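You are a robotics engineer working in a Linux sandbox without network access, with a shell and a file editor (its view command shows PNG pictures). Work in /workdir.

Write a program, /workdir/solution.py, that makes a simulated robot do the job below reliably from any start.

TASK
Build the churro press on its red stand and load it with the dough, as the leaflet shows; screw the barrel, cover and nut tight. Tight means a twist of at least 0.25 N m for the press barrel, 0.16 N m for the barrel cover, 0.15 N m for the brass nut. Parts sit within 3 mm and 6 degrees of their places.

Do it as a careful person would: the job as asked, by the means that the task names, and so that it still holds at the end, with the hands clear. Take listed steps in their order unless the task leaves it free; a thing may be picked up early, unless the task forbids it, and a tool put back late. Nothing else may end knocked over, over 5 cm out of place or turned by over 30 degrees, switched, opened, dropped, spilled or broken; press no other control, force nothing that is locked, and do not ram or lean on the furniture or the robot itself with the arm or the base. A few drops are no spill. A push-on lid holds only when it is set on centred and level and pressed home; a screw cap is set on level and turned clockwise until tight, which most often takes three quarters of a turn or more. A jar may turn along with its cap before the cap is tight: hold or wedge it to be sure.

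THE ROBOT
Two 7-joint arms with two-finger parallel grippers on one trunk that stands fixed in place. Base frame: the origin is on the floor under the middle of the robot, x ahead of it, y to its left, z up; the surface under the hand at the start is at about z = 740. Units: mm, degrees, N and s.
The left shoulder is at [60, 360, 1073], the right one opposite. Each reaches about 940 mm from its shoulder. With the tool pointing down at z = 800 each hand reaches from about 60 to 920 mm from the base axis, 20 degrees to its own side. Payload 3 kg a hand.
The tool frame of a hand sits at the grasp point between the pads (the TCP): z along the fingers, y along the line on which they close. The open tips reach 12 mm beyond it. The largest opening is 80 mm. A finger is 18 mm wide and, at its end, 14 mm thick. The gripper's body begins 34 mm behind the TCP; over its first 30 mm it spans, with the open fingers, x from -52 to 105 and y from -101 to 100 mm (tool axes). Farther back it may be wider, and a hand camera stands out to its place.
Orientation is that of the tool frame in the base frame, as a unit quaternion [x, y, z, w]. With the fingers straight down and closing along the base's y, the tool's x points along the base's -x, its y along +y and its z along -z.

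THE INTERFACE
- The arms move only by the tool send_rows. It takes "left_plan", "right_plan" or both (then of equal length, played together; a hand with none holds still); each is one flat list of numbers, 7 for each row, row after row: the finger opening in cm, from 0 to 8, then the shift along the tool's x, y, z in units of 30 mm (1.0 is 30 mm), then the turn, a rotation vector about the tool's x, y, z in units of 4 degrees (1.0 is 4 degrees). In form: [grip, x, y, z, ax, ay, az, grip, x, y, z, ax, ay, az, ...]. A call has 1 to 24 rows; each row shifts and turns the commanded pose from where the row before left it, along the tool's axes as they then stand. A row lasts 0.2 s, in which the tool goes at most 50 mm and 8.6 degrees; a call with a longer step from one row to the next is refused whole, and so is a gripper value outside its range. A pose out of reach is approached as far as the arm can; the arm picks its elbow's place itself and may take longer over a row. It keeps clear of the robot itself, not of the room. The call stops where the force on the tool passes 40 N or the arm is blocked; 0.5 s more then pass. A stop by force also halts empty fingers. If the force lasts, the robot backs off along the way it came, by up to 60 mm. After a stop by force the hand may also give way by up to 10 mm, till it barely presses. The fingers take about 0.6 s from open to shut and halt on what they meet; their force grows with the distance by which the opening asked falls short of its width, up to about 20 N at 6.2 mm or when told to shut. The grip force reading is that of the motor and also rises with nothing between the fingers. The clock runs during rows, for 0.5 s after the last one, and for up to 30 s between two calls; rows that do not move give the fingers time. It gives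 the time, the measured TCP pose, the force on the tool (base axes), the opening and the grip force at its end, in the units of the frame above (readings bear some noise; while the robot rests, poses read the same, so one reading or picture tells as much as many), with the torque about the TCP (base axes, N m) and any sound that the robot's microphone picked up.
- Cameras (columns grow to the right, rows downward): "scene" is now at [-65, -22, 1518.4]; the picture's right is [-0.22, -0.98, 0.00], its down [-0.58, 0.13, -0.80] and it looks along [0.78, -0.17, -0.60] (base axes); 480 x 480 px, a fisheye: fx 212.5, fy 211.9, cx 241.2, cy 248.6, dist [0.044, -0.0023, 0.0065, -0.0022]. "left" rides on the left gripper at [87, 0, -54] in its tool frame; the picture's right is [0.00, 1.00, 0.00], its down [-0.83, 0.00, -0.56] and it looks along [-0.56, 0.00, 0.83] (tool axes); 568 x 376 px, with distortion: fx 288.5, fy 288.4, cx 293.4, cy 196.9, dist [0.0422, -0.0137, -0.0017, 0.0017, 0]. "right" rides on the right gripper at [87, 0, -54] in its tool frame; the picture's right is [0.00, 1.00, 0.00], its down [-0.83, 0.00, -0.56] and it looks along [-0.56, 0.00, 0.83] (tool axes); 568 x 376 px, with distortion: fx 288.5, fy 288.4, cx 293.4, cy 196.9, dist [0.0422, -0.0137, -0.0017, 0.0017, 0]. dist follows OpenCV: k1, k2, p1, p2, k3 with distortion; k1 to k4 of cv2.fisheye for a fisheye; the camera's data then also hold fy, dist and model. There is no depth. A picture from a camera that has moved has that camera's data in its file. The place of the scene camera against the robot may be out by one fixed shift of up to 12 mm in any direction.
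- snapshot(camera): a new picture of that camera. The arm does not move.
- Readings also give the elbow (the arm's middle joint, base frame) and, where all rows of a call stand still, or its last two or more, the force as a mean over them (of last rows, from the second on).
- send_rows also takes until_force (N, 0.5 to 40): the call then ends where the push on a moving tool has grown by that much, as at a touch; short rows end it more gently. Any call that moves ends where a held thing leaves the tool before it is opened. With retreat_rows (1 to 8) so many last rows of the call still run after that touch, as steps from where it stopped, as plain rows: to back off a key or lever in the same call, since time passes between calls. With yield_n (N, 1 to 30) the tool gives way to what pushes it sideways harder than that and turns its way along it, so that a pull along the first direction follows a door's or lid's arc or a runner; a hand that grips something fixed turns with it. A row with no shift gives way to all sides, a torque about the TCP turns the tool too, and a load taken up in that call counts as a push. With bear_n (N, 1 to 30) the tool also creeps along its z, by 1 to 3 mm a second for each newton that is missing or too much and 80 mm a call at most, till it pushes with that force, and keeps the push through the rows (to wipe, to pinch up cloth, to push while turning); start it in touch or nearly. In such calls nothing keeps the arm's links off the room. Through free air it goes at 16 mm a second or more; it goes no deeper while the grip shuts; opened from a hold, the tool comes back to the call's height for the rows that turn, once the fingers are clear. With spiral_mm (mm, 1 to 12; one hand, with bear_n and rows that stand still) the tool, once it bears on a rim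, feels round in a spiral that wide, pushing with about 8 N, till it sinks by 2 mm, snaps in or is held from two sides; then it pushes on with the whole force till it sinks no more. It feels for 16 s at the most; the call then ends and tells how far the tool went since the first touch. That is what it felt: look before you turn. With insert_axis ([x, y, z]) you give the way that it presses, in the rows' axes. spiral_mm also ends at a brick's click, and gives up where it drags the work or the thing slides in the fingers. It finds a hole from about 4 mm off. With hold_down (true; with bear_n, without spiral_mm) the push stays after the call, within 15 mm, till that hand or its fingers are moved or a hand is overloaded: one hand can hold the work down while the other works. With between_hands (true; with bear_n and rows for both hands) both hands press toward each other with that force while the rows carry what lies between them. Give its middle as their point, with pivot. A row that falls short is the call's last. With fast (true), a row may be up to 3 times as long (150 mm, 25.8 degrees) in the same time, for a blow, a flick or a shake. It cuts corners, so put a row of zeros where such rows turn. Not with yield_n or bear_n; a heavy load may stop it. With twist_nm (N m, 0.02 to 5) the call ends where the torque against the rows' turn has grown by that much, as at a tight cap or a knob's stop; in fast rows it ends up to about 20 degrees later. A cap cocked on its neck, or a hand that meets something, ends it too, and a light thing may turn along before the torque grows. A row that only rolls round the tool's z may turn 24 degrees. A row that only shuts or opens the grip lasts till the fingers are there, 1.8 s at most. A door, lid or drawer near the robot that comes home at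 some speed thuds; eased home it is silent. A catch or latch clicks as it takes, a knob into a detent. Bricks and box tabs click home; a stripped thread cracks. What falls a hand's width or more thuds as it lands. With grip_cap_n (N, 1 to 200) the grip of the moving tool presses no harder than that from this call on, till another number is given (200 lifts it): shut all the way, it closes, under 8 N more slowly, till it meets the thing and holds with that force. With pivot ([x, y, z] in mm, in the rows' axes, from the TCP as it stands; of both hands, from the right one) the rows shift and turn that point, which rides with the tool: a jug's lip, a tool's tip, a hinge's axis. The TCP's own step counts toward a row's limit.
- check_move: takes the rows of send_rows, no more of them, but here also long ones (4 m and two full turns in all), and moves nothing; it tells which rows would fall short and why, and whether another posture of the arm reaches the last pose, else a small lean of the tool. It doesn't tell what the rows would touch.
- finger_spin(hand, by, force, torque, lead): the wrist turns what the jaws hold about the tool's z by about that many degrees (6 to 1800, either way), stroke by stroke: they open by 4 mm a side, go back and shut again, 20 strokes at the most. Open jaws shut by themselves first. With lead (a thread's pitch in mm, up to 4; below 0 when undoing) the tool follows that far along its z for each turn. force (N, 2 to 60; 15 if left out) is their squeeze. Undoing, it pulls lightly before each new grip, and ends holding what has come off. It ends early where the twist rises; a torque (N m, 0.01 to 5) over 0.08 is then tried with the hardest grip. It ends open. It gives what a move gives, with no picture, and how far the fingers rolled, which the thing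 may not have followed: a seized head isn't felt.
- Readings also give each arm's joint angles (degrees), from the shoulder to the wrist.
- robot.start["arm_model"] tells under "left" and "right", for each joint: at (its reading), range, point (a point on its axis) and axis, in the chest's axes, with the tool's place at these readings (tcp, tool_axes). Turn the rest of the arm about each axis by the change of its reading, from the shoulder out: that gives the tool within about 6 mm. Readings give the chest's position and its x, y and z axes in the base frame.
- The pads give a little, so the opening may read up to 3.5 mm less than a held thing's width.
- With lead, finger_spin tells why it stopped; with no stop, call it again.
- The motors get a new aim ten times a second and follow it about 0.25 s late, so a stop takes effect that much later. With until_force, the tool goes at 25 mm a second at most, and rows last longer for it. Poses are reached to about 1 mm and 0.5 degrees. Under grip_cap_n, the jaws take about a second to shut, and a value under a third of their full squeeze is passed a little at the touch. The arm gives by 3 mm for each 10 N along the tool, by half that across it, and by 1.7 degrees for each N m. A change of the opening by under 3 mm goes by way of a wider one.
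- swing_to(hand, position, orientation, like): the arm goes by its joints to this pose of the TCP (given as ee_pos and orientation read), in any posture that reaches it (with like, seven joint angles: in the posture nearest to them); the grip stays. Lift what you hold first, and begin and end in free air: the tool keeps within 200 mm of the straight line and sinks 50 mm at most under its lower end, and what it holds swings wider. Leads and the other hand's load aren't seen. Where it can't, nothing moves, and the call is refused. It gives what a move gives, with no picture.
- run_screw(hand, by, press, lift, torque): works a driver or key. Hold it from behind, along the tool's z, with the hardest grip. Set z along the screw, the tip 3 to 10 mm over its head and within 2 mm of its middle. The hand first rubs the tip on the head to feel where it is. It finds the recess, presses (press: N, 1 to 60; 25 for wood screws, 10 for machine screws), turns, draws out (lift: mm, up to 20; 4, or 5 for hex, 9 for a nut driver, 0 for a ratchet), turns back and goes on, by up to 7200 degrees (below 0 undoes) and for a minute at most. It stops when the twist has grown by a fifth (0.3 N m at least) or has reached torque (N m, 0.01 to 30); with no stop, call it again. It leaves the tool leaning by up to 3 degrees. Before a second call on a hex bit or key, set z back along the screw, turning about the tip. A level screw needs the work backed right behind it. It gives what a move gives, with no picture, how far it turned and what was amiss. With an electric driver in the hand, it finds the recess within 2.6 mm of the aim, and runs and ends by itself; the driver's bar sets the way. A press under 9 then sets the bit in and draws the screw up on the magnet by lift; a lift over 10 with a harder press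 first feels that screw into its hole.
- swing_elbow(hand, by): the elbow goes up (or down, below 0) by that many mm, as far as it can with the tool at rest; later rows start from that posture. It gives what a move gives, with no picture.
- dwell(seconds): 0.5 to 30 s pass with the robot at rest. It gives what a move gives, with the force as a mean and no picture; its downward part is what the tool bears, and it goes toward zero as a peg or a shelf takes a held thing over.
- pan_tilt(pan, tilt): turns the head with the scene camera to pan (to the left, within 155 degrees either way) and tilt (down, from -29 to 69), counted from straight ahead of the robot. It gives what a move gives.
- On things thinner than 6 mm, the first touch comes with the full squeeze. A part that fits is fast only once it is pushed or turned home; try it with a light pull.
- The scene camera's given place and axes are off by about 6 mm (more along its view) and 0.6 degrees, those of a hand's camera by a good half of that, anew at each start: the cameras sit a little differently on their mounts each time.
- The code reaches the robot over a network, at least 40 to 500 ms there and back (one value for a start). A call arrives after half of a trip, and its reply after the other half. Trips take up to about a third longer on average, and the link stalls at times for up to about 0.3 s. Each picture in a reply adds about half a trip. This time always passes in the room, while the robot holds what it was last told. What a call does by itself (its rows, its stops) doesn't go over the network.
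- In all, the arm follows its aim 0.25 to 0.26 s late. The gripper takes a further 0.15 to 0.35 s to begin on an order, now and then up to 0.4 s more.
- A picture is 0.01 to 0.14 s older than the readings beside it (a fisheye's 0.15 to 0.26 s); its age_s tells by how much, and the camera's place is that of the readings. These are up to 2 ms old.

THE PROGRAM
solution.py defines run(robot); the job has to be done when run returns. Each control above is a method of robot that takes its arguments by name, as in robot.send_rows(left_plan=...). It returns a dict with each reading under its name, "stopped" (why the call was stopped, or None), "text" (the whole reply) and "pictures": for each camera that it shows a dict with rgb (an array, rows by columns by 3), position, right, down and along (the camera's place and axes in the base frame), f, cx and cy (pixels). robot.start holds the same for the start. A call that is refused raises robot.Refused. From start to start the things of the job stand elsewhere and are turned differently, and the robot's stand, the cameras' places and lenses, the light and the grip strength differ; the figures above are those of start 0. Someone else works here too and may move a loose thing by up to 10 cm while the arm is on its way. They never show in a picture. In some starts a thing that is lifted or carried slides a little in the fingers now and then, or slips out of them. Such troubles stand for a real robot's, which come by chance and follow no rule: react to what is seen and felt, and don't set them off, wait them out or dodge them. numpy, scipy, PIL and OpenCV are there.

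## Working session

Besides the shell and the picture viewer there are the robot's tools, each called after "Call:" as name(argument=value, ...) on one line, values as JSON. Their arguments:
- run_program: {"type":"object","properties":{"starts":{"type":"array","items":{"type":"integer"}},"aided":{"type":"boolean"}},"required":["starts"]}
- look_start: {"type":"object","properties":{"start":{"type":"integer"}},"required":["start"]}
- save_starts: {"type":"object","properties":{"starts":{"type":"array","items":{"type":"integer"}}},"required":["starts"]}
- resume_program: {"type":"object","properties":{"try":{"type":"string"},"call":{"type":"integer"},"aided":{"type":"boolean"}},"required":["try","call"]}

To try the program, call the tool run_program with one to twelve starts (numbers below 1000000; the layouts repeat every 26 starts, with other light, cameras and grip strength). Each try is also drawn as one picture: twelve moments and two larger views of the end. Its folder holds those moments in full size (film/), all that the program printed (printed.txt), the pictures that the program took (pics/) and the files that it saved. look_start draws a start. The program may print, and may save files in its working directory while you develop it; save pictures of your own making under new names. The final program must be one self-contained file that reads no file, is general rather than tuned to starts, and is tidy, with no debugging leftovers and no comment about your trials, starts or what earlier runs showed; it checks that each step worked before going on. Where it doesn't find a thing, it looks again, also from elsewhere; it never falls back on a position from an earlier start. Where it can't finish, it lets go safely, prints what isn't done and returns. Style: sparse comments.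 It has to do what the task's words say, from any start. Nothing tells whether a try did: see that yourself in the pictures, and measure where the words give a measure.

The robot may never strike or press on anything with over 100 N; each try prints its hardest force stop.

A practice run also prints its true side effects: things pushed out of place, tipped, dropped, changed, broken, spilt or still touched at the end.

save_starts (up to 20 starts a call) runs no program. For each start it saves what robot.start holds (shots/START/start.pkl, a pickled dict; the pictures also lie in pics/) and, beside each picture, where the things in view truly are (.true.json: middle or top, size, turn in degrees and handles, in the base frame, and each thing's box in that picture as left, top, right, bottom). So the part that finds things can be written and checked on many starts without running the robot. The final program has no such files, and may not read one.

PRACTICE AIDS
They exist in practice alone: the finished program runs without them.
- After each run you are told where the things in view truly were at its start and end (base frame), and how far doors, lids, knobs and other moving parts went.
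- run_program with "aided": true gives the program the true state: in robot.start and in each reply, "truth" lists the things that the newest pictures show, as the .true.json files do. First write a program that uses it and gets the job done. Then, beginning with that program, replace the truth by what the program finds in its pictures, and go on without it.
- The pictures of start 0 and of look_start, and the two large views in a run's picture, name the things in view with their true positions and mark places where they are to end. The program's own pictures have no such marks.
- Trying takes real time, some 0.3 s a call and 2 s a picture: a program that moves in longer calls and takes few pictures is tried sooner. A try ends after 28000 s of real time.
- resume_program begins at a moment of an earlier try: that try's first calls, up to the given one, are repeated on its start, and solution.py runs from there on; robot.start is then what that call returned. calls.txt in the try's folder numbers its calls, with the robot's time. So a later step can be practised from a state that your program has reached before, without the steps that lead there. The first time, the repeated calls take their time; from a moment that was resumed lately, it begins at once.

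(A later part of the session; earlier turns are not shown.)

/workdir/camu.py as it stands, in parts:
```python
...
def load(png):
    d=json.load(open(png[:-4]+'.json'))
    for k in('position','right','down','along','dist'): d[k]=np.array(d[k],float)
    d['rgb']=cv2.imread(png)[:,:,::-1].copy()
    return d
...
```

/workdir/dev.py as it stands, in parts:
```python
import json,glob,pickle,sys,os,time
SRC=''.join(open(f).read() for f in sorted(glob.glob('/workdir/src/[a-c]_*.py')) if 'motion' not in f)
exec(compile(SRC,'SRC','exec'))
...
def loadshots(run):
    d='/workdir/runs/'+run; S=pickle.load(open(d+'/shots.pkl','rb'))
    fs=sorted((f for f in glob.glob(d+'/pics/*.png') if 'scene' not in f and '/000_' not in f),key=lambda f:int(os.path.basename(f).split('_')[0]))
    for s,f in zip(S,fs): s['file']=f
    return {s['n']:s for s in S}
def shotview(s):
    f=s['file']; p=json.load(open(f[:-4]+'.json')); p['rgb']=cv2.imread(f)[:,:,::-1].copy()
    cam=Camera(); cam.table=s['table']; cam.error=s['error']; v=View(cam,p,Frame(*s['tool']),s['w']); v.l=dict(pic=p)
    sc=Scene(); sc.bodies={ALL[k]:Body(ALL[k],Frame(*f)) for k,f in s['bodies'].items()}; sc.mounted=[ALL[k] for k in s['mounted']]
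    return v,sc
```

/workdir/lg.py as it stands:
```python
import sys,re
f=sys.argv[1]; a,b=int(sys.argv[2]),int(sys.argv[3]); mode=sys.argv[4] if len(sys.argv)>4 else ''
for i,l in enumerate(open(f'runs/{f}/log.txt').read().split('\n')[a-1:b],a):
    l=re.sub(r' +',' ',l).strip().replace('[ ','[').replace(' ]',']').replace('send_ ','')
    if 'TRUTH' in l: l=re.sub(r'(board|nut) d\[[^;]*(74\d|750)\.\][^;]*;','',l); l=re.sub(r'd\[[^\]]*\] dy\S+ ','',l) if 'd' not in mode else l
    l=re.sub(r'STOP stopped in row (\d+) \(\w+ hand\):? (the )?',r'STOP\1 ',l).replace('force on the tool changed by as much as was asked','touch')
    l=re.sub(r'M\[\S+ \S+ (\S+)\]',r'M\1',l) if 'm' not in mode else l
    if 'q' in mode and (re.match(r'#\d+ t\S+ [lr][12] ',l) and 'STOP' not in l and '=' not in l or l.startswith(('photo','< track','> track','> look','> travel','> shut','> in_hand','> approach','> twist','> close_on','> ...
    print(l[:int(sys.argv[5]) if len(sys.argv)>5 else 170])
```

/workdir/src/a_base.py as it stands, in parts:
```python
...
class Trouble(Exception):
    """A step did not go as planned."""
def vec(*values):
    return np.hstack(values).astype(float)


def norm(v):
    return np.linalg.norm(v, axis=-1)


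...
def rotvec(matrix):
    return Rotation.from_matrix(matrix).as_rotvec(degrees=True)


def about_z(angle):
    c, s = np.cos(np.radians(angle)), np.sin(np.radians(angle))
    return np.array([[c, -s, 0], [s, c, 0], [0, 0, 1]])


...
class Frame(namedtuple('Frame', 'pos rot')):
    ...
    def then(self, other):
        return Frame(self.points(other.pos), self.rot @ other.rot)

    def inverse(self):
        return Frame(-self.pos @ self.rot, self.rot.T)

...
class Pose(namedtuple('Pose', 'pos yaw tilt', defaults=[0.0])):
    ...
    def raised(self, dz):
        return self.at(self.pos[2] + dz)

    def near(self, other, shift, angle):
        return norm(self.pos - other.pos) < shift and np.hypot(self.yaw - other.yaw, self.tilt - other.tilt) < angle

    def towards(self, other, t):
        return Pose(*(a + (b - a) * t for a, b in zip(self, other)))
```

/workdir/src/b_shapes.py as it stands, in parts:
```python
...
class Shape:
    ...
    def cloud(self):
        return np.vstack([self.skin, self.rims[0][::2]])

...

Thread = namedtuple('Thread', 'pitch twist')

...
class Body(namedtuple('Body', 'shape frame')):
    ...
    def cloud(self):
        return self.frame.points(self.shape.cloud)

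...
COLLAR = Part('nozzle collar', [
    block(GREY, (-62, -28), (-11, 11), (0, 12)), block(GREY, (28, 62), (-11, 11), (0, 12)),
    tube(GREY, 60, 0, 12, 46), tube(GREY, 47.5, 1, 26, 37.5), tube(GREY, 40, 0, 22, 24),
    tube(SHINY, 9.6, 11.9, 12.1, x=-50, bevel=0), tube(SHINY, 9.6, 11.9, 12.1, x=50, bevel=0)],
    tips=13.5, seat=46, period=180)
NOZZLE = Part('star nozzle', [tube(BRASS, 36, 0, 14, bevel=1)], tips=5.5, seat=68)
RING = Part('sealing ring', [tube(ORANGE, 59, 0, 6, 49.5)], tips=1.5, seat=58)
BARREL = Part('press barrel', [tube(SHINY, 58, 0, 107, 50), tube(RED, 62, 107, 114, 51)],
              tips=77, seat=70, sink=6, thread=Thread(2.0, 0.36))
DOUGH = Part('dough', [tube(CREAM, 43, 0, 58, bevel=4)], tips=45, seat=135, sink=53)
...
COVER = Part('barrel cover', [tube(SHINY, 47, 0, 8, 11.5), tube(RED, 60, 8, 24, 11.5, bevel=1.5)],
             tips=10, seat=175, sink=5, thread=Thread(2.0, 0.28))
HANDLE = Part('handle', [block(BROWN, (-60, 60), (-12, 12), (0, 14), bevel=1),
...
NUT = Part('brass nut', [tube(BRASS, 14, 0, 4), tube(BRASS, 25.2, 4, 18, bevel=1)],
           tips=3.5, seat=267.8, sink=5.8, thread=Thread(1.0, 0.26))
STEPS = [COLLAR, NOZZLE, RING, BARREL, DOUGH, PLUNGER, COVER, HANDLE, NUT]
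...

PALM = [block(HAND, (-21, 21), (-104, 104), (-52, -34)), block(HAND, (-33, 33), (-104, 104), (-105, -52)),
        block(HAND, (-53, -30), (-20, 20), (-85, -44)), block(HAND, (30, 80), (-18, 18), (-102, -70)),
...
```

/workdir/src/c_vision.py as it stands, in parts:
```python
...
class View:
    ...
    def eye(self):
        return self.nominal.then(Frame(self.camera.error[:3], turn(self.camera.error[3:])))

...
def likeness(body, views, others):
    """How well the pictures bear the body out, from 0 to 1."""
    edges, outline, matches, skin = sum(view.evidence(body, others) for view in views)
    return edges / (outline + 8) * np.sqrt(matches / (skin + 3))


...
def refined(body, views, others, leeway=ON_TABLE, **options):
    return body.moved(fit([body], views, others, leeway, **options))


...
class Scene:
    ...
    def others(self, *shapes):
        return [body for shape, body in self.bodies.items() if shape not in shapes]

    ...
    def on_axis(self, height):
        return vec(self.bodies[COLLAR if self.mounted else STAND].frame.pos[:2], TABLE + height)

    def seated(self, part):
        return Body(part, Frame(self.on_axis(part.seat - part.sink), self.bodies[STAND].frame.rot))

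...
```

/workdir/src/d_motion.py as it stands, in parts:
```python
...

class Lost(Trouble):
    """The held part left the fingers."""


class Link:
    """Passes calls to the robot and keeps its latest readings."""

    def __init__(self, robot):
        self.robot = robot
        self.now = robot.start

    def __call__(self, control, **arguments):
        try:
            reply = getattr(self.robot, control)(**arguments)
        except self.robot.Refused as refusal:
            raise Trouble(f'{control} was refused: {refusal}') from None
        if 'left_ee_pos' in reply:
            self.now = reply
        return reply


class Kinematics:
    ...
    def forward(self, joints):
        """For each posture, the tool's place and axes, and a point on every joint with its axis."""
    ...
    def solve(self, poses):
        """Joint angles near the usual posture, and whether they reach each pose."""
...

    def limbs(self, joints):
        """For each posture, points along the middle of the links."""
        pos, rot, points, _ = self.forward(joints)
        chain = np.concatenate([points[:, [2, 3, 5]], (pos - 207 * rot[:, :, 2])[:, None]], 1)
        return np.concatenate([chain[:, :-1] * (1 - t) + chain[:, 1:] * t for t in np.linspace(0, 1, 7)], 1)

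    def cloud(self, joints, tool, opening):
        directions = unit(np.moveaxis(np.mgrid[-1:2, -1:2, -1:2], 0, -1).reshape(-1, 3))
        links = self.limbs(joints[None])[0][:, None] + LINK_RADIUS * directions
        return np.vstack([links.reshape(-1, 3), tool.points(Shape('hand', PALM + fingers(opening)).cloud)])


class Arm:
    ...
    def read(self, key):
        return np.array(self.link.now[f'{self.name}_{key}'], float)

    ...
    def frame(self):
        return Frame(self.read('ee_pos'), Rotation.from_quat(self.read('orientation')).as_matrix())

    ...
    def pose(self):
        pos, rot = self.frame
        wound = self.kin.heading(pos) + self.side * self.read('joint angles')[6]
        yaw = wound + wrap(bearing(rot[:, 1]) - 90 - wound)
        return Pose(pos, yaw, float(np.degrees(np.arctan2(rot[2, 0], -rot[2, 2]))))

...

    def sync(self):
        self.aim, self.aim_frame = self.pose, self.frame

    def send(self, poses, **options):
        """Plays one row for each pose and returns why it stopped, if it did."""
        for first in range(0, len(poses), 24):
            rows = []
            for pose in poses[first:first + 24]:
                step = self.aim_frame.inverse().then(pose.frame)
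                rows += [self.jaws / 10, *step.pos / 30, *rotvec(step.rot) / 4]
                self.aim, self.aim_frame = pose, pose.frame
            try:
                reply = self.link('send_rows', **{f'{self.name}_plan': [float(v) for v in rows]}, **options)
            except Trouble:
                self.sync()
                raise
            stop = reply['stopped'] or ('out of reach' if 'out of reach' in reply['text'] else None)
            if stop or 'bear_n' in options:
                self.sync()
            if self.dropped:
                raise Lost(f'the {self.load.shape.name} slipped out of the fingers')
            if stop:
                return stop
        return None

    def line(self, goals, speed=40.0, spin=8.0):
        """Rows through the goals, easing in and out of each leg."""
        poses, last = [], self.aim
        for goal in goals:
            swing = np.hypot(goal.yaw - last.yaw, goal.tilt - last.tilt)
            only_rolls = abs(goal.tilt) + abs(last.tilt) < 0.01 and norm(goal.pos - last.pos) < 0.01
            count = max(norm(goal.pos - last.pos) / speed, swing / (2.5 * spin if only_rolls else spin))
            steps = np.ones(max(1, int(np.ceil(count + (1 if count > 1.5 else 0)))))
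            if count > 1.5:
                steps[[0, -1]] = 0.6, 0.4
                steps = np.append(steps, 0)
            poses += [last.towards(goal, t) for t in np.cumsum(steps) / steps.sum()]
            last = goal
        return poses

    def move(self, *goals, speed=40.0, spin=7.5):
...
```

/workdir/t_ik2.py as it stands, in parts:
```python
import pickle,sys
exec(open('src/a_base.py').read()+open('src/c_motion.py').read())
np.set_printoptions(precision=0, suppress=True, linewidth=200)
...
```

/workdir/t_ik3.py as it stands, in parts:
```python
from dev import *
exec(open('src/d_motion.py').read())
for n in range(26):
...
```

View /workdir/runs/021_start2/film.png

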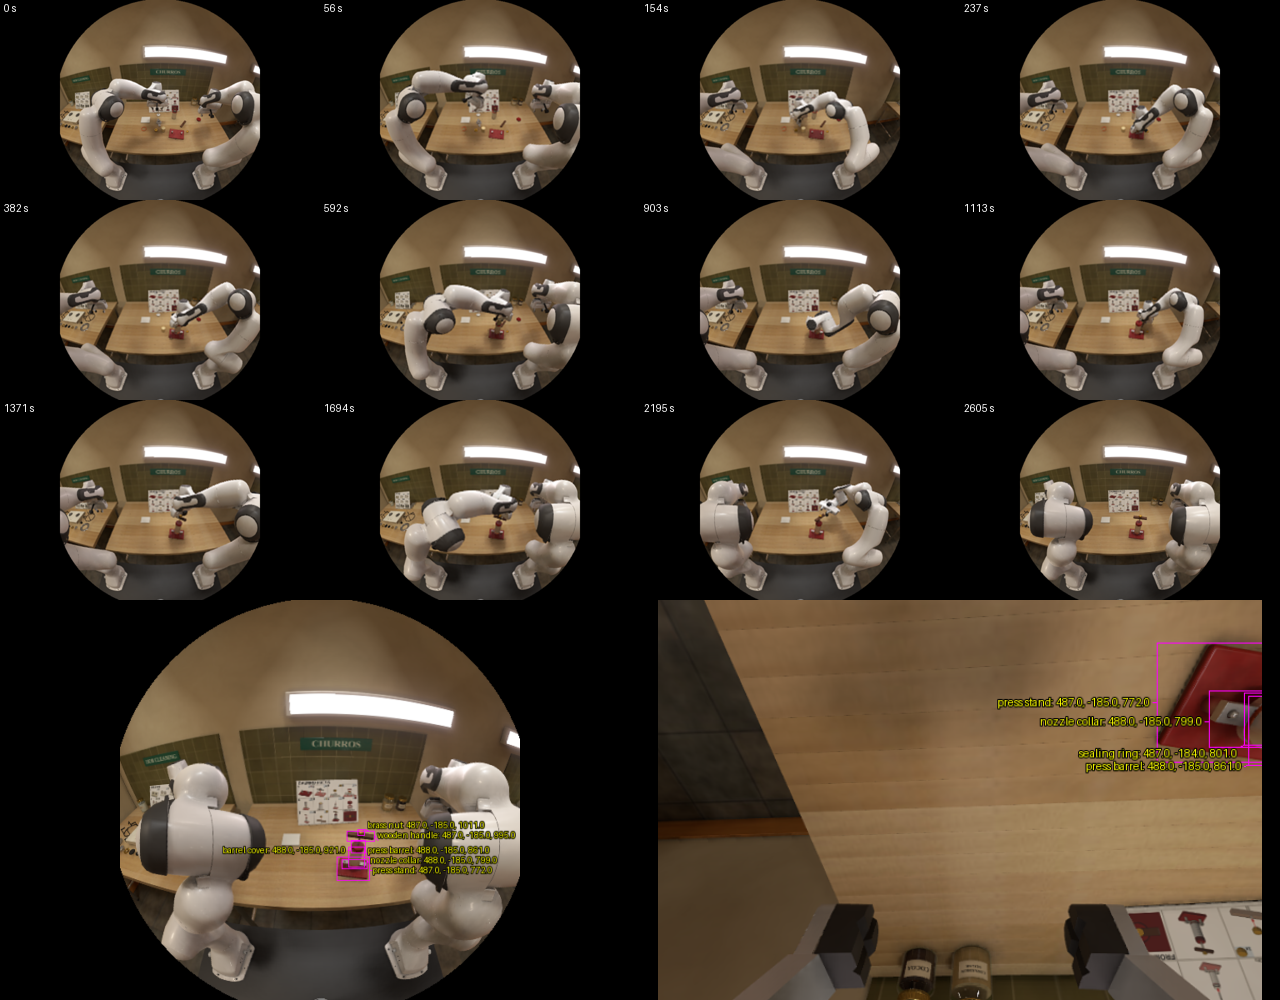

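```bash
cd /workdir && ls runs/021_start2/film; python - <<'EOF'
import cv2,glob,numpy as np
fs=sorted(glob.glob('runs/021_start2/film/*'))
ims=[cv2.imread(fs[i]) for i in (0,1,7,8)]
print([i.shape for i in ims])
ims=[cv2.resize(i[130:370,20:480],None,fx=1.7,fy=1.7,interpolation=cv2.INTER_CUBIC) for i in ims]
cv2.imwrite('view.png',np.vstack([np.hstack(ims[:2]),np.hstack(ims[2:])]))
EOF
python -c "
import pickle;s=pickle.load(open('/workdir/shots/2/start.pkl','rb'));print(s['arm_model']['left']['axis'],s['arm_model']['left']['at'])"
```

```text
00_0s.png
01_56s.png
02_154s.png
03_237s.png
04_382s.png
05_592s.png
06_903s.png
07_1113s.png
08_1371s.png
09_1694s.png
10_2195s.png
11_2605s.png
[(400, 640, 3), (400, 640, 3), (400, 640, 3), (400, 640, 3)]
[[0.0, 0.0, -1.0], [0.4511, 0.8925, 0.0], [-0.3936, 0.1989, -0.8975], [0.5114, 0.8586, -0.034], [-0.7215, 0.4506, 0.5257], [0.5297, 0.8482, 0.0], [-0.0003, 0.0001, 1.0]] [26.81, 26.17, 4.42, 95.63, -2.29, 58.27, 32.01]
```

View /workdir/view.png

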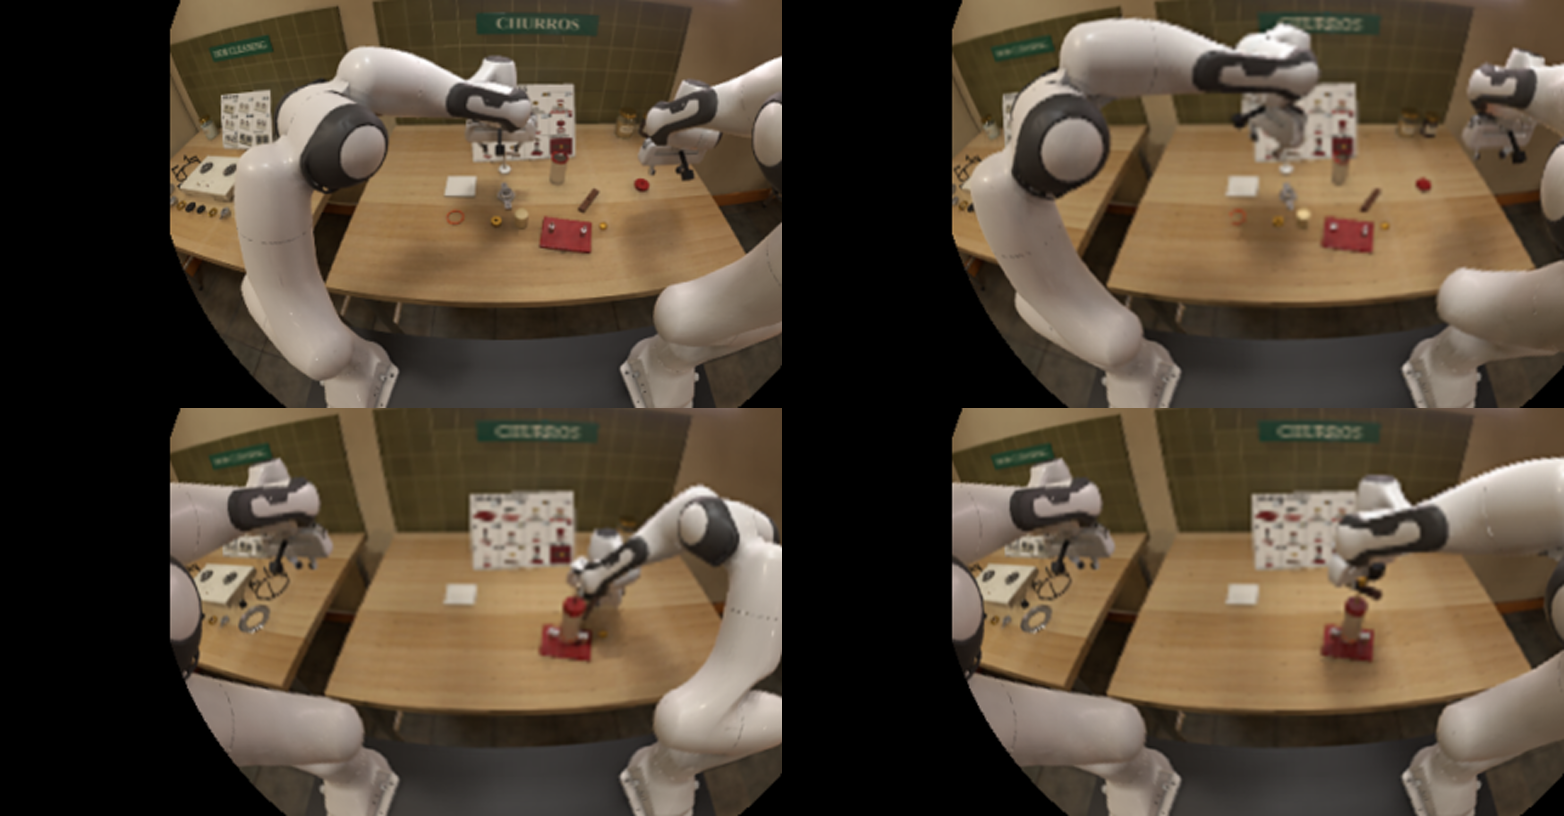

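```bash
cd /workdir && grep -rhoE "stopped in row [^\"']*" runs/0[01]*/printed.txt runs/*/log.* 2>/dev/null | sed -E 's/[0-9]+(\.[0-9]+)?/N/g; s/left|right/X/g' | cut -c1-260 | sort | uniq -c | sort -rn | head -30; grep -rh "now lies" runs/*/printed.txt | head -5 | cut -c1-400
```

```text
    100 stopped in row N (X hand): the torque grew by the amount asked; the commanded pose is now the measured one
     60 stopped in row N (X hand): the force on the tool changed by as much as was asked; the commanded pose now l
     39 stopped in row N (X hand): the force on the tool changed by as much as was asked; the commanded pose now li
     19 stopped in row N (X hand): the force on the tool passed its limit at N N (the readings are from after the stop); the commanded pose is now the measured one
     16 stopped in row N (X hand): the force on the tool changed by as much as w
      7 stopped in row N (X hand): the held thing X the tool; the commanded pose is now the measured one
      6 stopped in row N (X hand): it sank and bears again, or is held from two sides; the commanded pose is now th
      5 stopped in row N (X hand): the arm was blocked (forearm on something outside); the commanded pose is now the measured one
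      4 stopped in row N (X hand): the torque grew by the amount asked; the com
      4 stopped in row N (X hand): the force on the tool changed by as much as 
      3 stopped in row N (X hand): the torque grew by the amount asked; the commanded pose is now the measured on
      3 stopped in row N (X hand): it sank and bears again, or is held from two 
      2 stopped in row N (X hand): the force on the tool changed by as much as
      2 stopped in row N (X hand): it sank and bears again, or is held from two sides; the commanded pose is now t
      1 stopped in row N (X hand): the torque grew by the amount asked; the co
      1 stopped in row N (X hand): the force on the tool passed its limit at N N (the readings are from after the stop) (hand on the other arm); the commanded pose is now the measured one
      1 stopped in row N (X hand): the force on the tool passed its limit at N N (the readings are from after the 
      1 stopped in row N (X hand): the force on the tool passed its limit at N 
      1 stopped in row N (X hand): the force on the tool passed its limit at N
      1 stopped in row N (X hand): the arm was blocked (forearm on something outside); the commanded pose is now t
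  STOP  row 3 (left hand): touch; cmd now lies on the row's line, as far along as the tool got
  STOP  row 3 (left hand): touch; cmd now lies on the row's line, as far along as the tool got
  STOP  row 3 (left hand): touch; cmd now lies on the row's line, as far along as the tool got
  STOP  row 3 (left hand): touch; cmd now lies on the row's line, as far along as the tool got
  STOP  row 3 (left hand): touch; cmd now lies on the row's line, as far along as the tool got
```

```bash
cd /workdir && n=$(grep -n "step barrel cover" runs/021_start24/log.txt | head -1 | cut -d: -f1); python lg.py 021_start24 $((n+45)) $((n+520)) q 150 | grep -v -e dwell -e twist\ 0 -e "^[<>] regrip" -e "^[<>] stroke" | head -150
```

```text
< approach Move(0.8 right ([557.9 -15.2 940.9] y180.0 t47.8) o73 60)
> lower Move(0.8 right ([557.9 -15.2 940.9] y180.0 t47.8) o73 60)
#459 t638.4 r23 ([557.7 -14.5 943.6] y180.0 t48.0) F[0. 0. -0.6] M0.02 w59.1 until_force=5
#460 t639.7 r7 ([558.5 -14.8 940.6] y180.0 t48.0) F[-0.2 -1.1 -2.8] M0.01 w59.1 until_force=4 STOP3 touch; the commanded pose now l
#461 t641.3 r5 ([558.4 -14.8 940.5] y179.9 t48.0) F[0.1 -1. 2.3] M-0.01 w59.1 until_force=4
< lower True
#463 t646.4 r18 ([558.4 -14.6 939.7] y60.2 t47.4) F[1.3 -0.6 4.2] M0.02 w59.0 twist_nm=0.238
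> tighten barrel cover
> screw barrel cover 1.62e+03
> grip_to_turn barrel cover 30
#468 t655.3 r18 ([558.2 -15.6 933.2] y179.7 t50.1) F[-0.5 -0.7 -0.3] M-0.02 w73.1
< grip_to_turn Move(2.7 right ([558.3 -15.4 935.7] y180.0 t50.0) o73 60)
#476 t666.2 r18 ([558.1 -15.7 935.5] y60.0 t49.9) F[-0.7 1.1 -0.1] M0.01 w59.1 twist_nm=0.238
#480 t673.5 r19 ([558.6 -14.7 935.4] y179.9 t49.9) F[-1.7 0.5 -0.5] M-0.01 w73.5
#488 t684.6 r18 ([557.6 -15. 935.1] y60.3 t49.9) F[0.7 0. -0.9] M0.03 w58.7 twist_nm=0.238
#492 t692.1 r18 ([557.4 -14.9 935.2] y180.0 t50.1) F[-0.1 0.3 0.9] M0.01 w73.0
#500 t703.1 r18 ([558.3 -15.5 934.7] y59.9 t50.0) F[-0.2 -2.5 -0.3] M-0.03 w59.2 twist_nm=0.238
#504 t710.4 r19 ([557.9 -14.5 935.7] y180.0 t49.8) F[-0.2 -0.2 0.] M0.03 w73.4
#511 t720.5 r18 ([558. -15.5 935.2] y60.2 t50.1) F[0. 0.1 -0.6] M-0.02 w59.5 twist_nm=0.238
#515 t727.6 r18 ([558.4 -14.7 936.4] y180.0 t50.1) F[0.1 -0.6 -0.9] M-0.01 w73.4
#523 t739.5 r18 ([558.8 -16.5 934.7] y59.9 t49.7) F[-0.1 -0.5 -2.8] M-0.01 w58.7 twist_nm=0.238
#527 t747.6 r19 ([557.4 -15.5 935.3] y179.8 t49.9) F[0.5 0.2 -0.5] M-0.03 w72.5
#532 t756.8 r18 ([558.6 -15.3 934.7] y59.9 t50.1) F[0.2 1.9 -0.5] M-0.05 w59.2 twist_nm=0.238
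#536 t765.1 r19 ([558.5 -15.7 936.3] y180.3 t50.1) F[0.4 -0.4 -0.3] M0.01 w73.1
#544 t776.1 r18 ([558.4 -15.5 934.6] y59.7 t50.0) F[-1.2 0.2 -0.3] M0.01 w59.4 twist_nm=0.238
#548 t783.2 r19 ([558.9 -15.1 935.9] y179.8 t50.2) F[0.1 -0.8 -0.6] M0.02 w73.4
#556 t794.1 r18 ([558.4 -15.2 934.4] y62.4 t50.4) F[-0.2 -0.3 -1.1] M-0.12 w58.3 twist_nm=0.238 STOP17 torque grew by the amount asked; the commanded 
< screw [right True]
> clear_press
> let_go right 71.3 1.06e+03
#578 t818.2 r7 ([557.7 -15.8 1055.7] y59.9 t50.4) F[-0.4 0. -0.2] M-0.02 w71.7
> check right barrel cover
< confirm True
TRUTH cover T[558. -16. 921.] y-107 t0; 
> step handle
> mount handle
> take handle
#581 t824.8 r20 ([672.7 -300.3 789.9] y122.3 t-0.3) F[0.1 -0.3 0.9] M-0.01 w47.7
TRUTH cover T[558. -16. 921.] y-107 t0;
< approach Move(0.1 right ([670.6 -301.5 754.] y122.2 t0.0) o48 <handle [670.6 -301.5 747.1] y122 l0.0>)
#588 t832.1 r9 ([670.9 -303. 753.1] y122.4 t0.3) F[-0.3 -0.9 -0.7] M0.00 w47.7 until_force=7
< take right
> insert right
#599 t847.3 r23 ([561.4 -13.7 1050.4] y219.3 t-0.4) F[-0.5 0.2 1.2] M-0.01 w23.7
< in_hand <handle [560.7 -14.8 1042.4] y-140 l1.4>
TRUTH handle T[562. -14. 1043.] y-140 t0; cover T[558. -16. 921.] y-107 t0;
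< approach Move(0.3 right ([559.1 -14.6 1002.4] y220.0 t1.0) o37 -60)
> lower Move(0.3 right ([559.1 -14.6 1002.4] y220.0 t1.0) o37 -60)
#616 t862.3 r8 ([559.5 -14.2 1015.7] y219.6 t0.8) F[-0.2 -0.6 -0.1] M0.01 w23.7 until_force=5 STOP6 touch; the commanded pose now l
#617 t863.5 r7 ([559.1 -14.1 1015.6] y219.6 t0.8) F[0.1 -0.7 0.] M0.01 w23.7 until_force=5 STOP3 touch; the commanded pose now l
#618 t869.0 r24 ([558.7 -14.8 1015.4] y187.5 t1.1) F[-0.2 -0.1 2.8] M0.01 w23.7 bear_n=4
#619 t874.4 r24 ([558.8 -13.3 1012.9] y153.9 t1.0) F[-0.2 1.3 0.3] M0.01 w23.7 bear_n=4
#620 t879.8 r24 ([559.2 -14.6 1002.4] y120.5 t0.4) F[-0.6 -1. 4.2] M-0.01 w23.7 bear_n=4
#621 t880.9 r2 ([559. -13.9 1007.] y120.0 t1.0) F[-0.4 -0.9 -0.6] M0.02 w23.7 bear_n=4
#623 t883.5 r5 ([559.8 -13.9 1002.4] y120.0 t1.2) F[-0.4 -0.8 4.6] M-0.01 w23.7 until_force=5
< lower True
> let_go right 37.3 1.07e+03
#626 t887.2 r5 ([559. -12.5 1066.1] y120.0 t1.2) F[0.5 -0.7 0.3] M0.02 w37.8
> check right handle
> handle_on_press
< handle_on_press <handle [558.7 -15.2 995.1] y121 l0.0>
< confirm True
TRUTH roll T[559. -13. 851.] y-136 t0; handle T[558. -16. 995.] y120 t0;
> step brass nut
> mount brass nut
> take brass nut
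#629 t893.7 r16 ([765.9 -417.5 791.9] y120.2 t0.4) F[-0.6 -0.1 0.2] M0.04 w48.9
TRUTH roll T[559. -13. 851.] y-136 t0; handle T[558. -16. 995.] y120 t0; 
< approach Move(0.1 right ([763.6 -417.3 755.5] y120.0 t0.0) o49 <brass nut [763.6 -417.3 749.] y-0 l0.0>)
#639 t903.5 r9 ([763. -418.1 756.3] y119.7 t0.1) F[-0.1 0.5 -0.4] M0.03 w48.9 until_force=7
< take right
> insert right
#647 t916.6 r24 ([559.1 -17. 1050.7] y219.8 t0.3) F[-0.2 0.6 -0.2] M0.00 w24.7
< in_hand <brass nut [558.9 -16.4 1044.] y99 l0.3>
TRUTH roll T[559. -13. 851.] y-136 t0; handle T[558. -16. 995.] y120 t0;
< approach Move(0.3 right ([558.2 -15.5 1023.2] y220.0 t0.1) o38 -60)
> lower Move(0.3 right ([558.2 -15.5 1023.2] y220.0 t0.1) o38 -60)
#665 t932.4 r4 ([557.9 -15.4 1026.7] y219.9 t0.1) F[0.3 -0.5 -0.5] M0.01 w24.7 until_force=5
#666 t934.3 r7 ([558. -15.5 1023.3] y219.9 t0.1) F[-0.3 -0.5 0.9] M0.01 w24.7 until_force=4 STOP6 touch; the commanded pose now l
#667 t935.7 r5 ([558.2 -15.4 1023.3] y219.9 t0.1) F[-0.7 1. 0.5] M-0.02 w24.7 until_force=4 STOP4 touch; the commanded pose now l
< lower True
#669 t942.0 r24 ([558.2 -15.5 1022.9] y45.6 t0.0) F[0.4 -0.4 2.9] M-0.01 w24.7 twist_nm=0.221
#670 t945.9 r16 ([557.4 -15.4 1022.7] y-60.1 t0.2) F[-0.6 -0.3 2.5] M0.03 w24.7 twist_nm=0.221
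> tighten_nut
> screw brass nut 2.09e+03
> grip_to_turn brass nut 30
#675 t954.6 r17 ([558.7 -14.9 1018.1] y220.0 t0.2) F[-0.1 0.7 0.1] M0.01 w38.7
< grip_to_turn Move(0.4 right ([558.3 -15.4 1018.3] y220.0 t-0.0) o38 -60)
#683 t966.3 r24 ([557.4 -15.9 1018.9] y46.0 t0.3) F[-0.3 0.4 0.4] M0.00 w24.9 twist_nm=0.221
#684 t970.1 r16 ([558.2 -15.4 1018.3] y-59.9 t-0.1) F[0.1 0. -0.1] M-0.02 w24.9 twist_nm=0.221
#688 t976.8 r17 ([557.9 -14.9 1018.6] y220.1 t-0.0) F[-0.3 0. -0.3] M0.01 w38.7
#696 t988.4 r24 ([558.9 -15.9 1018.8] y46.4 t-0.3) F[-1.4 -0.4 0.3] M0.01 w25.1 twist_nm=0.221
#697 t992.3 r16 ([559.1 -15.3 1018.9] y-59.9 t0.4) F[-1.9 -1.2 0.7] M0.00 w25.1 twist_nm=0.221
#701 t999.5 r17 ([557.8 -15.7 1017.5] y220.0 t-0.2) F[0. -0.4 0.3] M0.02 w38.2
#709 t1011.1 r24 ([559.3 -15.3 1018.5] y46.2 t0.1) F[0.6 -0.8 0.] M-0.03 w25.2 twist_nm=0.221
#710 t1014.9 r16 ([558.1 -14.9 1018.7] y-60.3 t-0.1) F[0.1 -1.8 0.9] M-0.02 w25.2 twist_nm=0.221
#714 t1021.9 r17 ([558.7 -15.3 1018.] y220.2 t0.3) F[-0.7 0.7 -0.4] M-0.01 w38.5
#717 t1029.3 r24 ([558.7 -15.5 1017.9] y46.1 t-0.0) F[0.2 -0.1 -0.2] M-0.02 w24.6 twist_nm=0.221
#718 t1033.2 r16 ([558.6 -15.6 1017.9] y-59.8 t0.1) F[0.3 -0.6 -0.2] M0.01 w24.6 twist_nm=0.221
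#722 t1039.9 r17 ([558.3 -16.8 1018.] y219.9 t0.1) F[0.6 0.5 -0.7] M0.03 w38.7
#729 t1050.7 r24 ([558.1 -15.8 1018.5] y46.1 t-0.2) F[-0.3 -0.3 0.3] M0.00 w24.5 twist_nm=0.221
#730 t1054.5 r16 ([557.9 -15.4 1018.3] y-60.1 t0.1) F[0.4 0. -0.2] M-0.02 w24.4 twist_nm=0.221
#734 t1061.9 r17 ([558.9 -15.3 1018.9] y220.0 t-0.2) F[-0.6 0.3 -0.1] M0.00 w38.6
#742 t1073.5 r24 ([558.9 -15.5 1017.8] y45.9 t0.2) F[0.7 0.3 0.4] M0.04 w23.7 twist_nm=0.221
#743 t1077.4 r16 ([558.4 -15.4 1017.9] y-60.3 t0.1) F[-0.8 0.5 0.6] M0.00 w23.7 twist_nm=0.221
#747 t1084.3 r17 ([558.8 -15.2 1019.1] y219.9 t0.2) F[0. -0.1 0.2] M-0.03 w38.8
```

```bash
cd /workdir && for r in 021_start24 021_start1 021_start2; do echo $r; n=$(grep -n "stroke True" runs/$r/log.txt | sed -n 3p | cut -d: -f1); python lg.py $r $((n-260)) $((n)) x 150 | grep -E "twist 0|twist_nm|> stroke" | sed -E 's/^#[0-9]+ t[0-9.]+ [lr][0-9]+ \(\[[^]]*\] (y[-0-9.]+).*(M[-0-9.]+) (w[0-9.]+) twist_nm=[0-9.]+ ?(STOP[0-9]+)?.*/\1 \2 \3 \4/; s/< twist //' | tr '\n' '|'; echo; done
```

```text
021_start24
0.02|0.123|0.12|y-71.4 M-0.15 w24.5 STOP3|0.0367|0.08|0.0733|y-73.4 M-0.11 w24.5 STOP3|0.04|0.0733|0.107|y-75.5 M-0.05 w24.5 STOP3|0.03|0.127|0.1|y-77.3 M-0.08 w24.5 STOP3|0.0267|0.12|0.133|0.0933|> stroke left brass nut -150 spin=2|y-31.1 M-0.09 w24.3 STOP3|0.0233|0.0967|0.12|y-33.7 M-0.09 w24.6 STOP3|0.0367|0.1|0.103|y-36.3 M-0.09 w24.6 STOP3|0.0767|0.0133|0.01|y-38.2 M-0.10 w24.6 STOP3|0.0533|0.0867|0.11|y-40.7 M-0.08 w24.6 STOP3|0.01|0.133|0.15|0.183|0.0933|y-44.3 M-0.03 w24.6 STOP3|0.02|0.117|0.117|y-46.4 M-0.07 w24.6 STOP3|0.00667|0.117|0.1|y-48.4 M-0.04 w24.7 STOP3|0.02|0.08|0.263|
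021_start1
0.0833|0.09|> stroke left brass nut -140 spin=2|y-11.6 M-0.04 w25.2 STOP3|0.0333|0.0967|0.08|y-57.2 M-0.03 w24.6 STOP24|0.0133|0.08|0.1|y-59.7 M-0.05 w24.6 STOP3|0.00667|0.107|0.1|y-61.8 M-0.04 w24.8 STOP3|0.02|0.117|0.127|y-63.6 M-0.07 w24.8 STOP2|0.0233|0.0867|0.12|y-66.1 M-0.05 w24.9 STOP3|0|0.09|0.0967|y-68.1 M-0.10 w24.9 STOP3|0.0167|0.0933|0.0867|y-70.4 M-0.02 w24.9 STOP3|0|0.1|0.0667|> stroke left brass nut -140 spin=2|y-14.3 M-0.08 w24.4 STOP4|0.0367|0.0833|0.0967|y-25.0 M-0.05 w24.7 STOP7|0.0133|0.123|0.237|0.233|0.227|0.203|0.193|0.207|0.22|0.26|
021_start2
y-239.7 M-0.03 w25.3 |> stroke left brass nut -240 spin=7.5|y-133.8 M0.01 w25.0 |y-240.0 M0.03 w25.0 |> stroke left brass nut -240 spin=7.5|y-134.1 M0.04 w24.2 |y-240.3 M0.00 w24.2 |> stroke left brass nut -240 spin=7.5|y-134.2 M-0.01 w24.4 |y-240.5 M-0.02 w24.4 |> stroke left brass nut -54.8|y-55.2 M-0.02 w25.7 |> stroke left brass nut -80 spin=2|y-25.7 M-0.17 w24.2 |0.01|0.103|0.0633|y-28.2 M-0.12 w24.2 |0.0367|0.1|0.117|y-31.2 M-0.18 w24.2 |0.00333|0.117|0.0867|y-37.2 M0.02 w24.3 |0.0267|0.107|0.11|y-39.3 M-0.07 w24.3 |0.00333|0.103|0.12|y-41.8 M-0.09 w24.6 |0.04|0.14|0.173|0.21|0.267|
```

```bash
cd /workdir && cp -r src src_021 && python - <<'EOF'
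import re
def sub(f,a,b):
    s=open(f).read(); assert s.count(a)==1,(f,a,s.count(a)); open(f,'w').write(s.replace(a,b))
def cut(f,a,b,new):
    s=open(f).read(); i=s.index(a); j=s.index(b,i) if b else len(s); open(f,'w').write(s[:i]+new+s[j:])
B,C,D,E,F=['src/'+n for n in ('b_shapes.py','c_vision.py','d_motion.py','e_plan.py','f_task.py')]
sub(B,"Thread = namedtuple('Thread', 'pitch twist')","Thread = namedtuple('Thread', 'pitch twist speed')  # mm a turn, N m aimed for, degrees a row")
sub(B,"Thread(2.0, 0.36)","Thread(2.0, 0.39, 7.5)")
sub(B,"sink=5, thread=Thread(2.0, 0.28)","sink=6, thread=Thread(2.0, 0.29, 7.5)")
sub(B,"Thread(1.0, 0.26)","Thread(1.0, 0.27, 18)")
sub(B,"(-104, 104), (-105, -52))","(-104, 104), (-150, -52))")

cut(D,"    def limbs(self, joints):","    def cloud(self, joints, tool",'''    def limbs(self, joints):
        """For each posture, points along the middle of the links. The forearm bulges on its inner side."""
        pos, rot, points, axes = self.forward(joints)
        chain = np.concatenate([points[:, [2, 3, 5]], (pos - 207 * rot[:, :, 2])[:, None]], 1)
        forearm = [points[:, 5:6] + self.side * (back * axes[:, 4:5] - inward * axes[:, 5:6])
                   for back, inward in ((0, 65), (55, 65), (110, 60), (165, 45), (220, 20), (280, 0))]
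        return np.concatenate([chain[:, :-1] * (1 - t) + chain[:, 1:] * t for t in np.linspace(0, 1, 7)] + forearm, 1)

''')
cut(D,"    def sync(self):",None,'''    def sync(self):
        self.aim, self.aim_frame = self.pose, self.frame

    def call(self, control, **arguments):
        """Carries out a move and returns why it stopped, if it did."""
        try:
            reply = self.link(control, **arguments)
        except Trouble:
            self.sync()
            raise
        stop = reply['stopped'] or next((words for words in ('out of reach', 'leant on') if words in reply['text']), None)
        if stop or 'bear_n' in arguments:
            self.sync()
        if self.dropped:
            raise Trouble(f'the {self.load.shape.name} slipped out of the fingers')
        return stop

    def send(self, steps, **options):
        """Plays one row for each step, a pose or a finger opening, and returns why it stopped, if it did."""
        for first in range(0, len(steps), 24):
            rows = []
            for step in steps[first:first + 24]:
                if isinstance(step, Pose):
                    self.aim = step
                else:
                    self.jaws = float(np.clip(step, 0, 80))
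                change = self.aim_frame.inverse().then(self.aim.frame)
                rows += [self.jaws / 10, *change.pos / 30, *rotvec(change.rot) / 4]
                self.aim_frame = self.aim.frame
            stop = self.call('send_rows', **{f'{self.name}_plan': [float(v) for v in rows]}, **options)
            if stop:
                return stop
        return None

    def play(self, steps):
        stop = self.send(steps)
        if stop:
            raise Trouble(f'the {self.name} arm was held up: {stop}')

    def move(self, *goals, speed=20.0):
        self.play(line(self.aim, *goals, speed=speed))

    def arrive(self):
        """Takes up the aimed pose afresh in the planned posture, by swings too small to stray."""
        goal = self.aim
        wanted = self.kin.solve([goal])[0][0]
        for _ in range(5):
            joints = self.read('joint angles')
            drift = np.abs(wanted - joints).max()
            if drift < 10 and self.pose.near(goal, 1.0, 0.6):
                return
            stop = self.call('swing_to', hand=self.name, position=goal.pos.tolist(),
                             orientation=Rotation.from_matrix(goal.frame.rot).as_quat().tolist(),
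                             like=(joints + (wanted - joints) * min(1, 20 / drift)).tolist())
            if stop:
                raise Trouble(f'the {self.name} arm was held up: {stop}')
            self.aim, self.aim_frame = goal, goal.frame
            if drift < 20:
                return

    def settle(self, goal):
        """Goes to a goal close by, correcting by the measured pose."""
        self.move(goal)
        if norm(self.pose.pos[:2] - goal.pos[:2]) > 1:
            self.aim = goal._replace(pos=0.7 * self.pose.pos + 0.3 * goal.pos)
            self.aim_frame = self.aim.frame
            self.move(goal)

    def feel(self, goal, force, slowest=4.5):
        """Nears the goal slowly and tells whether it met something. One stop alone may be noise."""
        last = None
        while True:
            left = [norm(goal.pos - self.aim.pos) + 1e-6]
            while left[-1] > 0:
                left.append(max(0, left[-1] - np.clip(left[-1] / 7, slowest, 4.5 if last is None else 3)))
            if not self.send([goal.towards(self.aim, rest / left[0]) for rest in left[1:]], until_force=force):
                return False
            if last is not None and norm(self.aim.pos - last) < 1:
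                return True
            last, slowest = self.aim.pos, min(slowest, 2)

    def bear_down(self, poses, force, **options):
        self.send(poses, bear_n=force, insert_axis=(-self.aim.frame.rot[2]).tolist(), **options)

    def wiggle(self):
        """Circles under a light push, for the load to slip off a rim."""
        centre = self.aim.raised(-1.2)
        offsets = [about_z(45 * turns) @ [min(3, 0.6 + turns / 7), 0, 0] for turns in range(21)]
        self.play([centre, *(centre._replace(pos=centre.pos + offset) for offset in offsets), centre, centre.raised(1.2)])
''')
cut(D,"class Lost(Trouble):","class Link:",'''def line(start, *goals, speed=20.0, spin=7.5):
    """Poses from the start through the goals, easing in and out of each leg."""
    poses = []
    for last, goal in zip((start, *goals), goals):
        count = max(norm(goal.pos - last.pos) / speed, np.hypot(goal.yaw - last.yaw, goal.tilt - last.tilt) / spin)
        steps = np.array([0.6, *[1] * int(np.ceil(count - 1)), 0.4, 0] if count > 1 else [1])
        poses += [last.towards(goal, t) for t in np.cumsum(steps) / steps.sum()]
    return poses


def roll(start, goal, spin):
    """Poses that turn the tool about the vertical; one that points straight down may do so fast."""
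    upright = abs(start.tilt) + abs(goal.tilt) < 0.01 and norm(goal.pos[:2] - start.pos[:2]) < 0.01
    return line(start, goal, spin=spin if upright else min(spin, 8))


''')
EOF
grep -n "Lost\|\.end\b\|end=" src/*.py
```

```text
src/e_plan.py:207:        return best and best[0]._replace(end=best[1])
src/e_plan.py:228:        return run[0]._replace(cost=costs.min() + 8 / len(run), end=run[-1].pose.yaw)
src/f_task.py:123:        self.close_on(move, move.end)
src/f_task.py:124:        arm.load = gripped(move.end, arm.pose)
src/f_task.py:210:            self.stroke(arm, part, move.end, push=1.0)
src/f_task.py:262:        move = move._replace(pose=move.pose.raised(part.thread.pitch * (move.pose.yaw - move.end) / 360))
src/f_task.py:295:        while not self.stroke(move.arm, part, move.end, spin=spin):
src/f_task.py:296:            turned += move.pose.yaw - move.end
src/f_task.py:319:                self.stroke(move.arm, NUT, max(move.end, move.arm.aim.yaw - behind))
```

```bash
cd /workdir && cat > ed.py <<'EOF'
def sub(f,a,b):
    s=open(f).read(); assert s.count(a)==1,(f,a,s.count(a)); open(f,'w').write(s.replace(a,b))
def cut(f,a,b,new):
    s=open(f).read(); assert s.count(a)==1,(f,a,s.count(a)); i=s.index(a); j=s.index(b,i) if b else len(s); open(f,'w').write(s[:i]+new+s[j:])
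A,B,C,D,E,F=['/workdir/src/'+n for n in ('a_base.py','b_shapes.py','c_vision.py','d_motion.py','e_plan.py','f_task.py')]
EOF
cat > t_noz.py <<'EOF'
from dev import *
for run in sys.argv[1:]:
    S=loadshots(run)
    for n,s in S.items():
        T={t['name'].split()[-1]:t for t in s['truth']}
        if s['held'] or 'nozzle' not in T or not 805<T['nozzle']['centre'][2]<825 or 'press barrel' in s['mounted']: continue
        v,sc=shotview(s)
        if norm(v.tool.pos[:2]-sc.on_axis(0)[:2])>30: continue
        sc.bodies[NOZZLE]=sc.seated(NOZZLE)
        if 'ring' in T and T['ring']['centre'][2]>790: sc.bodies[RING]=sc.seated(RING)
        col=refined(sc.bodies[COLLAR],[v],sc.others(COLLAR),rough=(),fine=(5,3,2,2))
        sc.bodies[COLLAR]=col
        nz=Body(NOZZLE,Frame(vec(col.frame.pos[:2],808),np.eye(3)))
        flat=refined(nz,[v],sc.others(NOZZLE),rough=(12,8,5))
        free=refined(flat,[v],sc.others(NOZZLE),vec(5,5,1.5,8,8,0.01),rough=(6,4))
        print(run,n,'true',np.array(T['nozzle']['centre'])-T['collar']['centre']-[0,0,16],T['nozzle']['tilt'],'flat',flat.middle-nz.middle,'%.2f'%likeness(flat,[v],sc.others(NOZZLE)),'free',free.middle-nz.middle,'%.1f %.2f'%(free.frame.lean,likeness(free,[v],sc.others(NOZZLE))))
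EOF
export OMP_NUM_THREADS=1 OPENBLAS_NUM_THREADS=1; python t_noz.py 021_start24 021_start1 021_start2; cat sv.py; python sv.py 021_start24 shot129 shot170 shot91 2>&1 | tail -3
```

```text
021_start24 129 true [1. 2. 2.] 7 flat [0.69 1.28 0.  ] 0.73 free [0.48 1.04 0.53] 4.9 0.73
021_start24 170 true [0. 0. 0.] 0 flat [-0.31 -0.17  0.  ] 0.71 free [-0.4  -0.35 -0.11] 1.0 0.72
021_start1 313 true [-3. -1.  2.] 9 flat [-2.61 -0.78  0.  ] 0.72 free [-2.26 -0.86  0.76] 6.4 0.71
021_start1 323 true [-3. -1.  2.] 9 flat [-2.62 -0.58  0.  ] 0.72 free [-2.27 -0.77  1.04] 6.6 0.72
021_start1 362 true [0. 0. 0.] 0 flat [-0.41  0.14  0.  ] 0.69 free [-0.47  0.14  0.17] 0.7 0.69
021_start1 410 true [0. 0. 0.] 0 flat [-0.1  -0.06  0.  ] 0.70 free [-0.13 -0.03  0.14] 0.7 0.69
021_start2 169 true [-1.  0.  0.] 0 flat [-0.6  -0.57  0.  ] 0.74 free [-0.45 -0.63  0.31] 1.3 0.73
021_start2 214 true [-1. -1.  0.] 0 flat [-0.46 -0.71  0.  ] 0.75 free [-0.3  -0.68  0.21] 1.3 0.74
from dev import *
run=sys.argv[1]; S=loadshots(run); ims=[]
for n in sys.argv[2:]:
    raw=n.endswith('r'); s=S[int(n.rstrip('r'))]; v,sc=shotview(s)
    im=draw(v,[] if raw else [b for b in sc.bodies.values() if b.shape is not LEAFLET],k=1.3); cv2.putText(im,n,(5,20),0,0.7,(0,0,255),2); ims.append(im)
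if len(ims)%2 and len(ims)>1: ims.append(ims[0]*0)
cv2.imwrite('/workdir/view.png',np.vstack([np.hstack(ims[i:i+2]) for i in range(0,len(ims),2)]))
    raw=n.endswith('r'); s=S[int(n.rstrip('r'))]; v,sc=shotview(s)
                             ~~~^^^^^^^^^^^^^^^
ValueError: invalid literal for int() with base 10: 'shot129'
```

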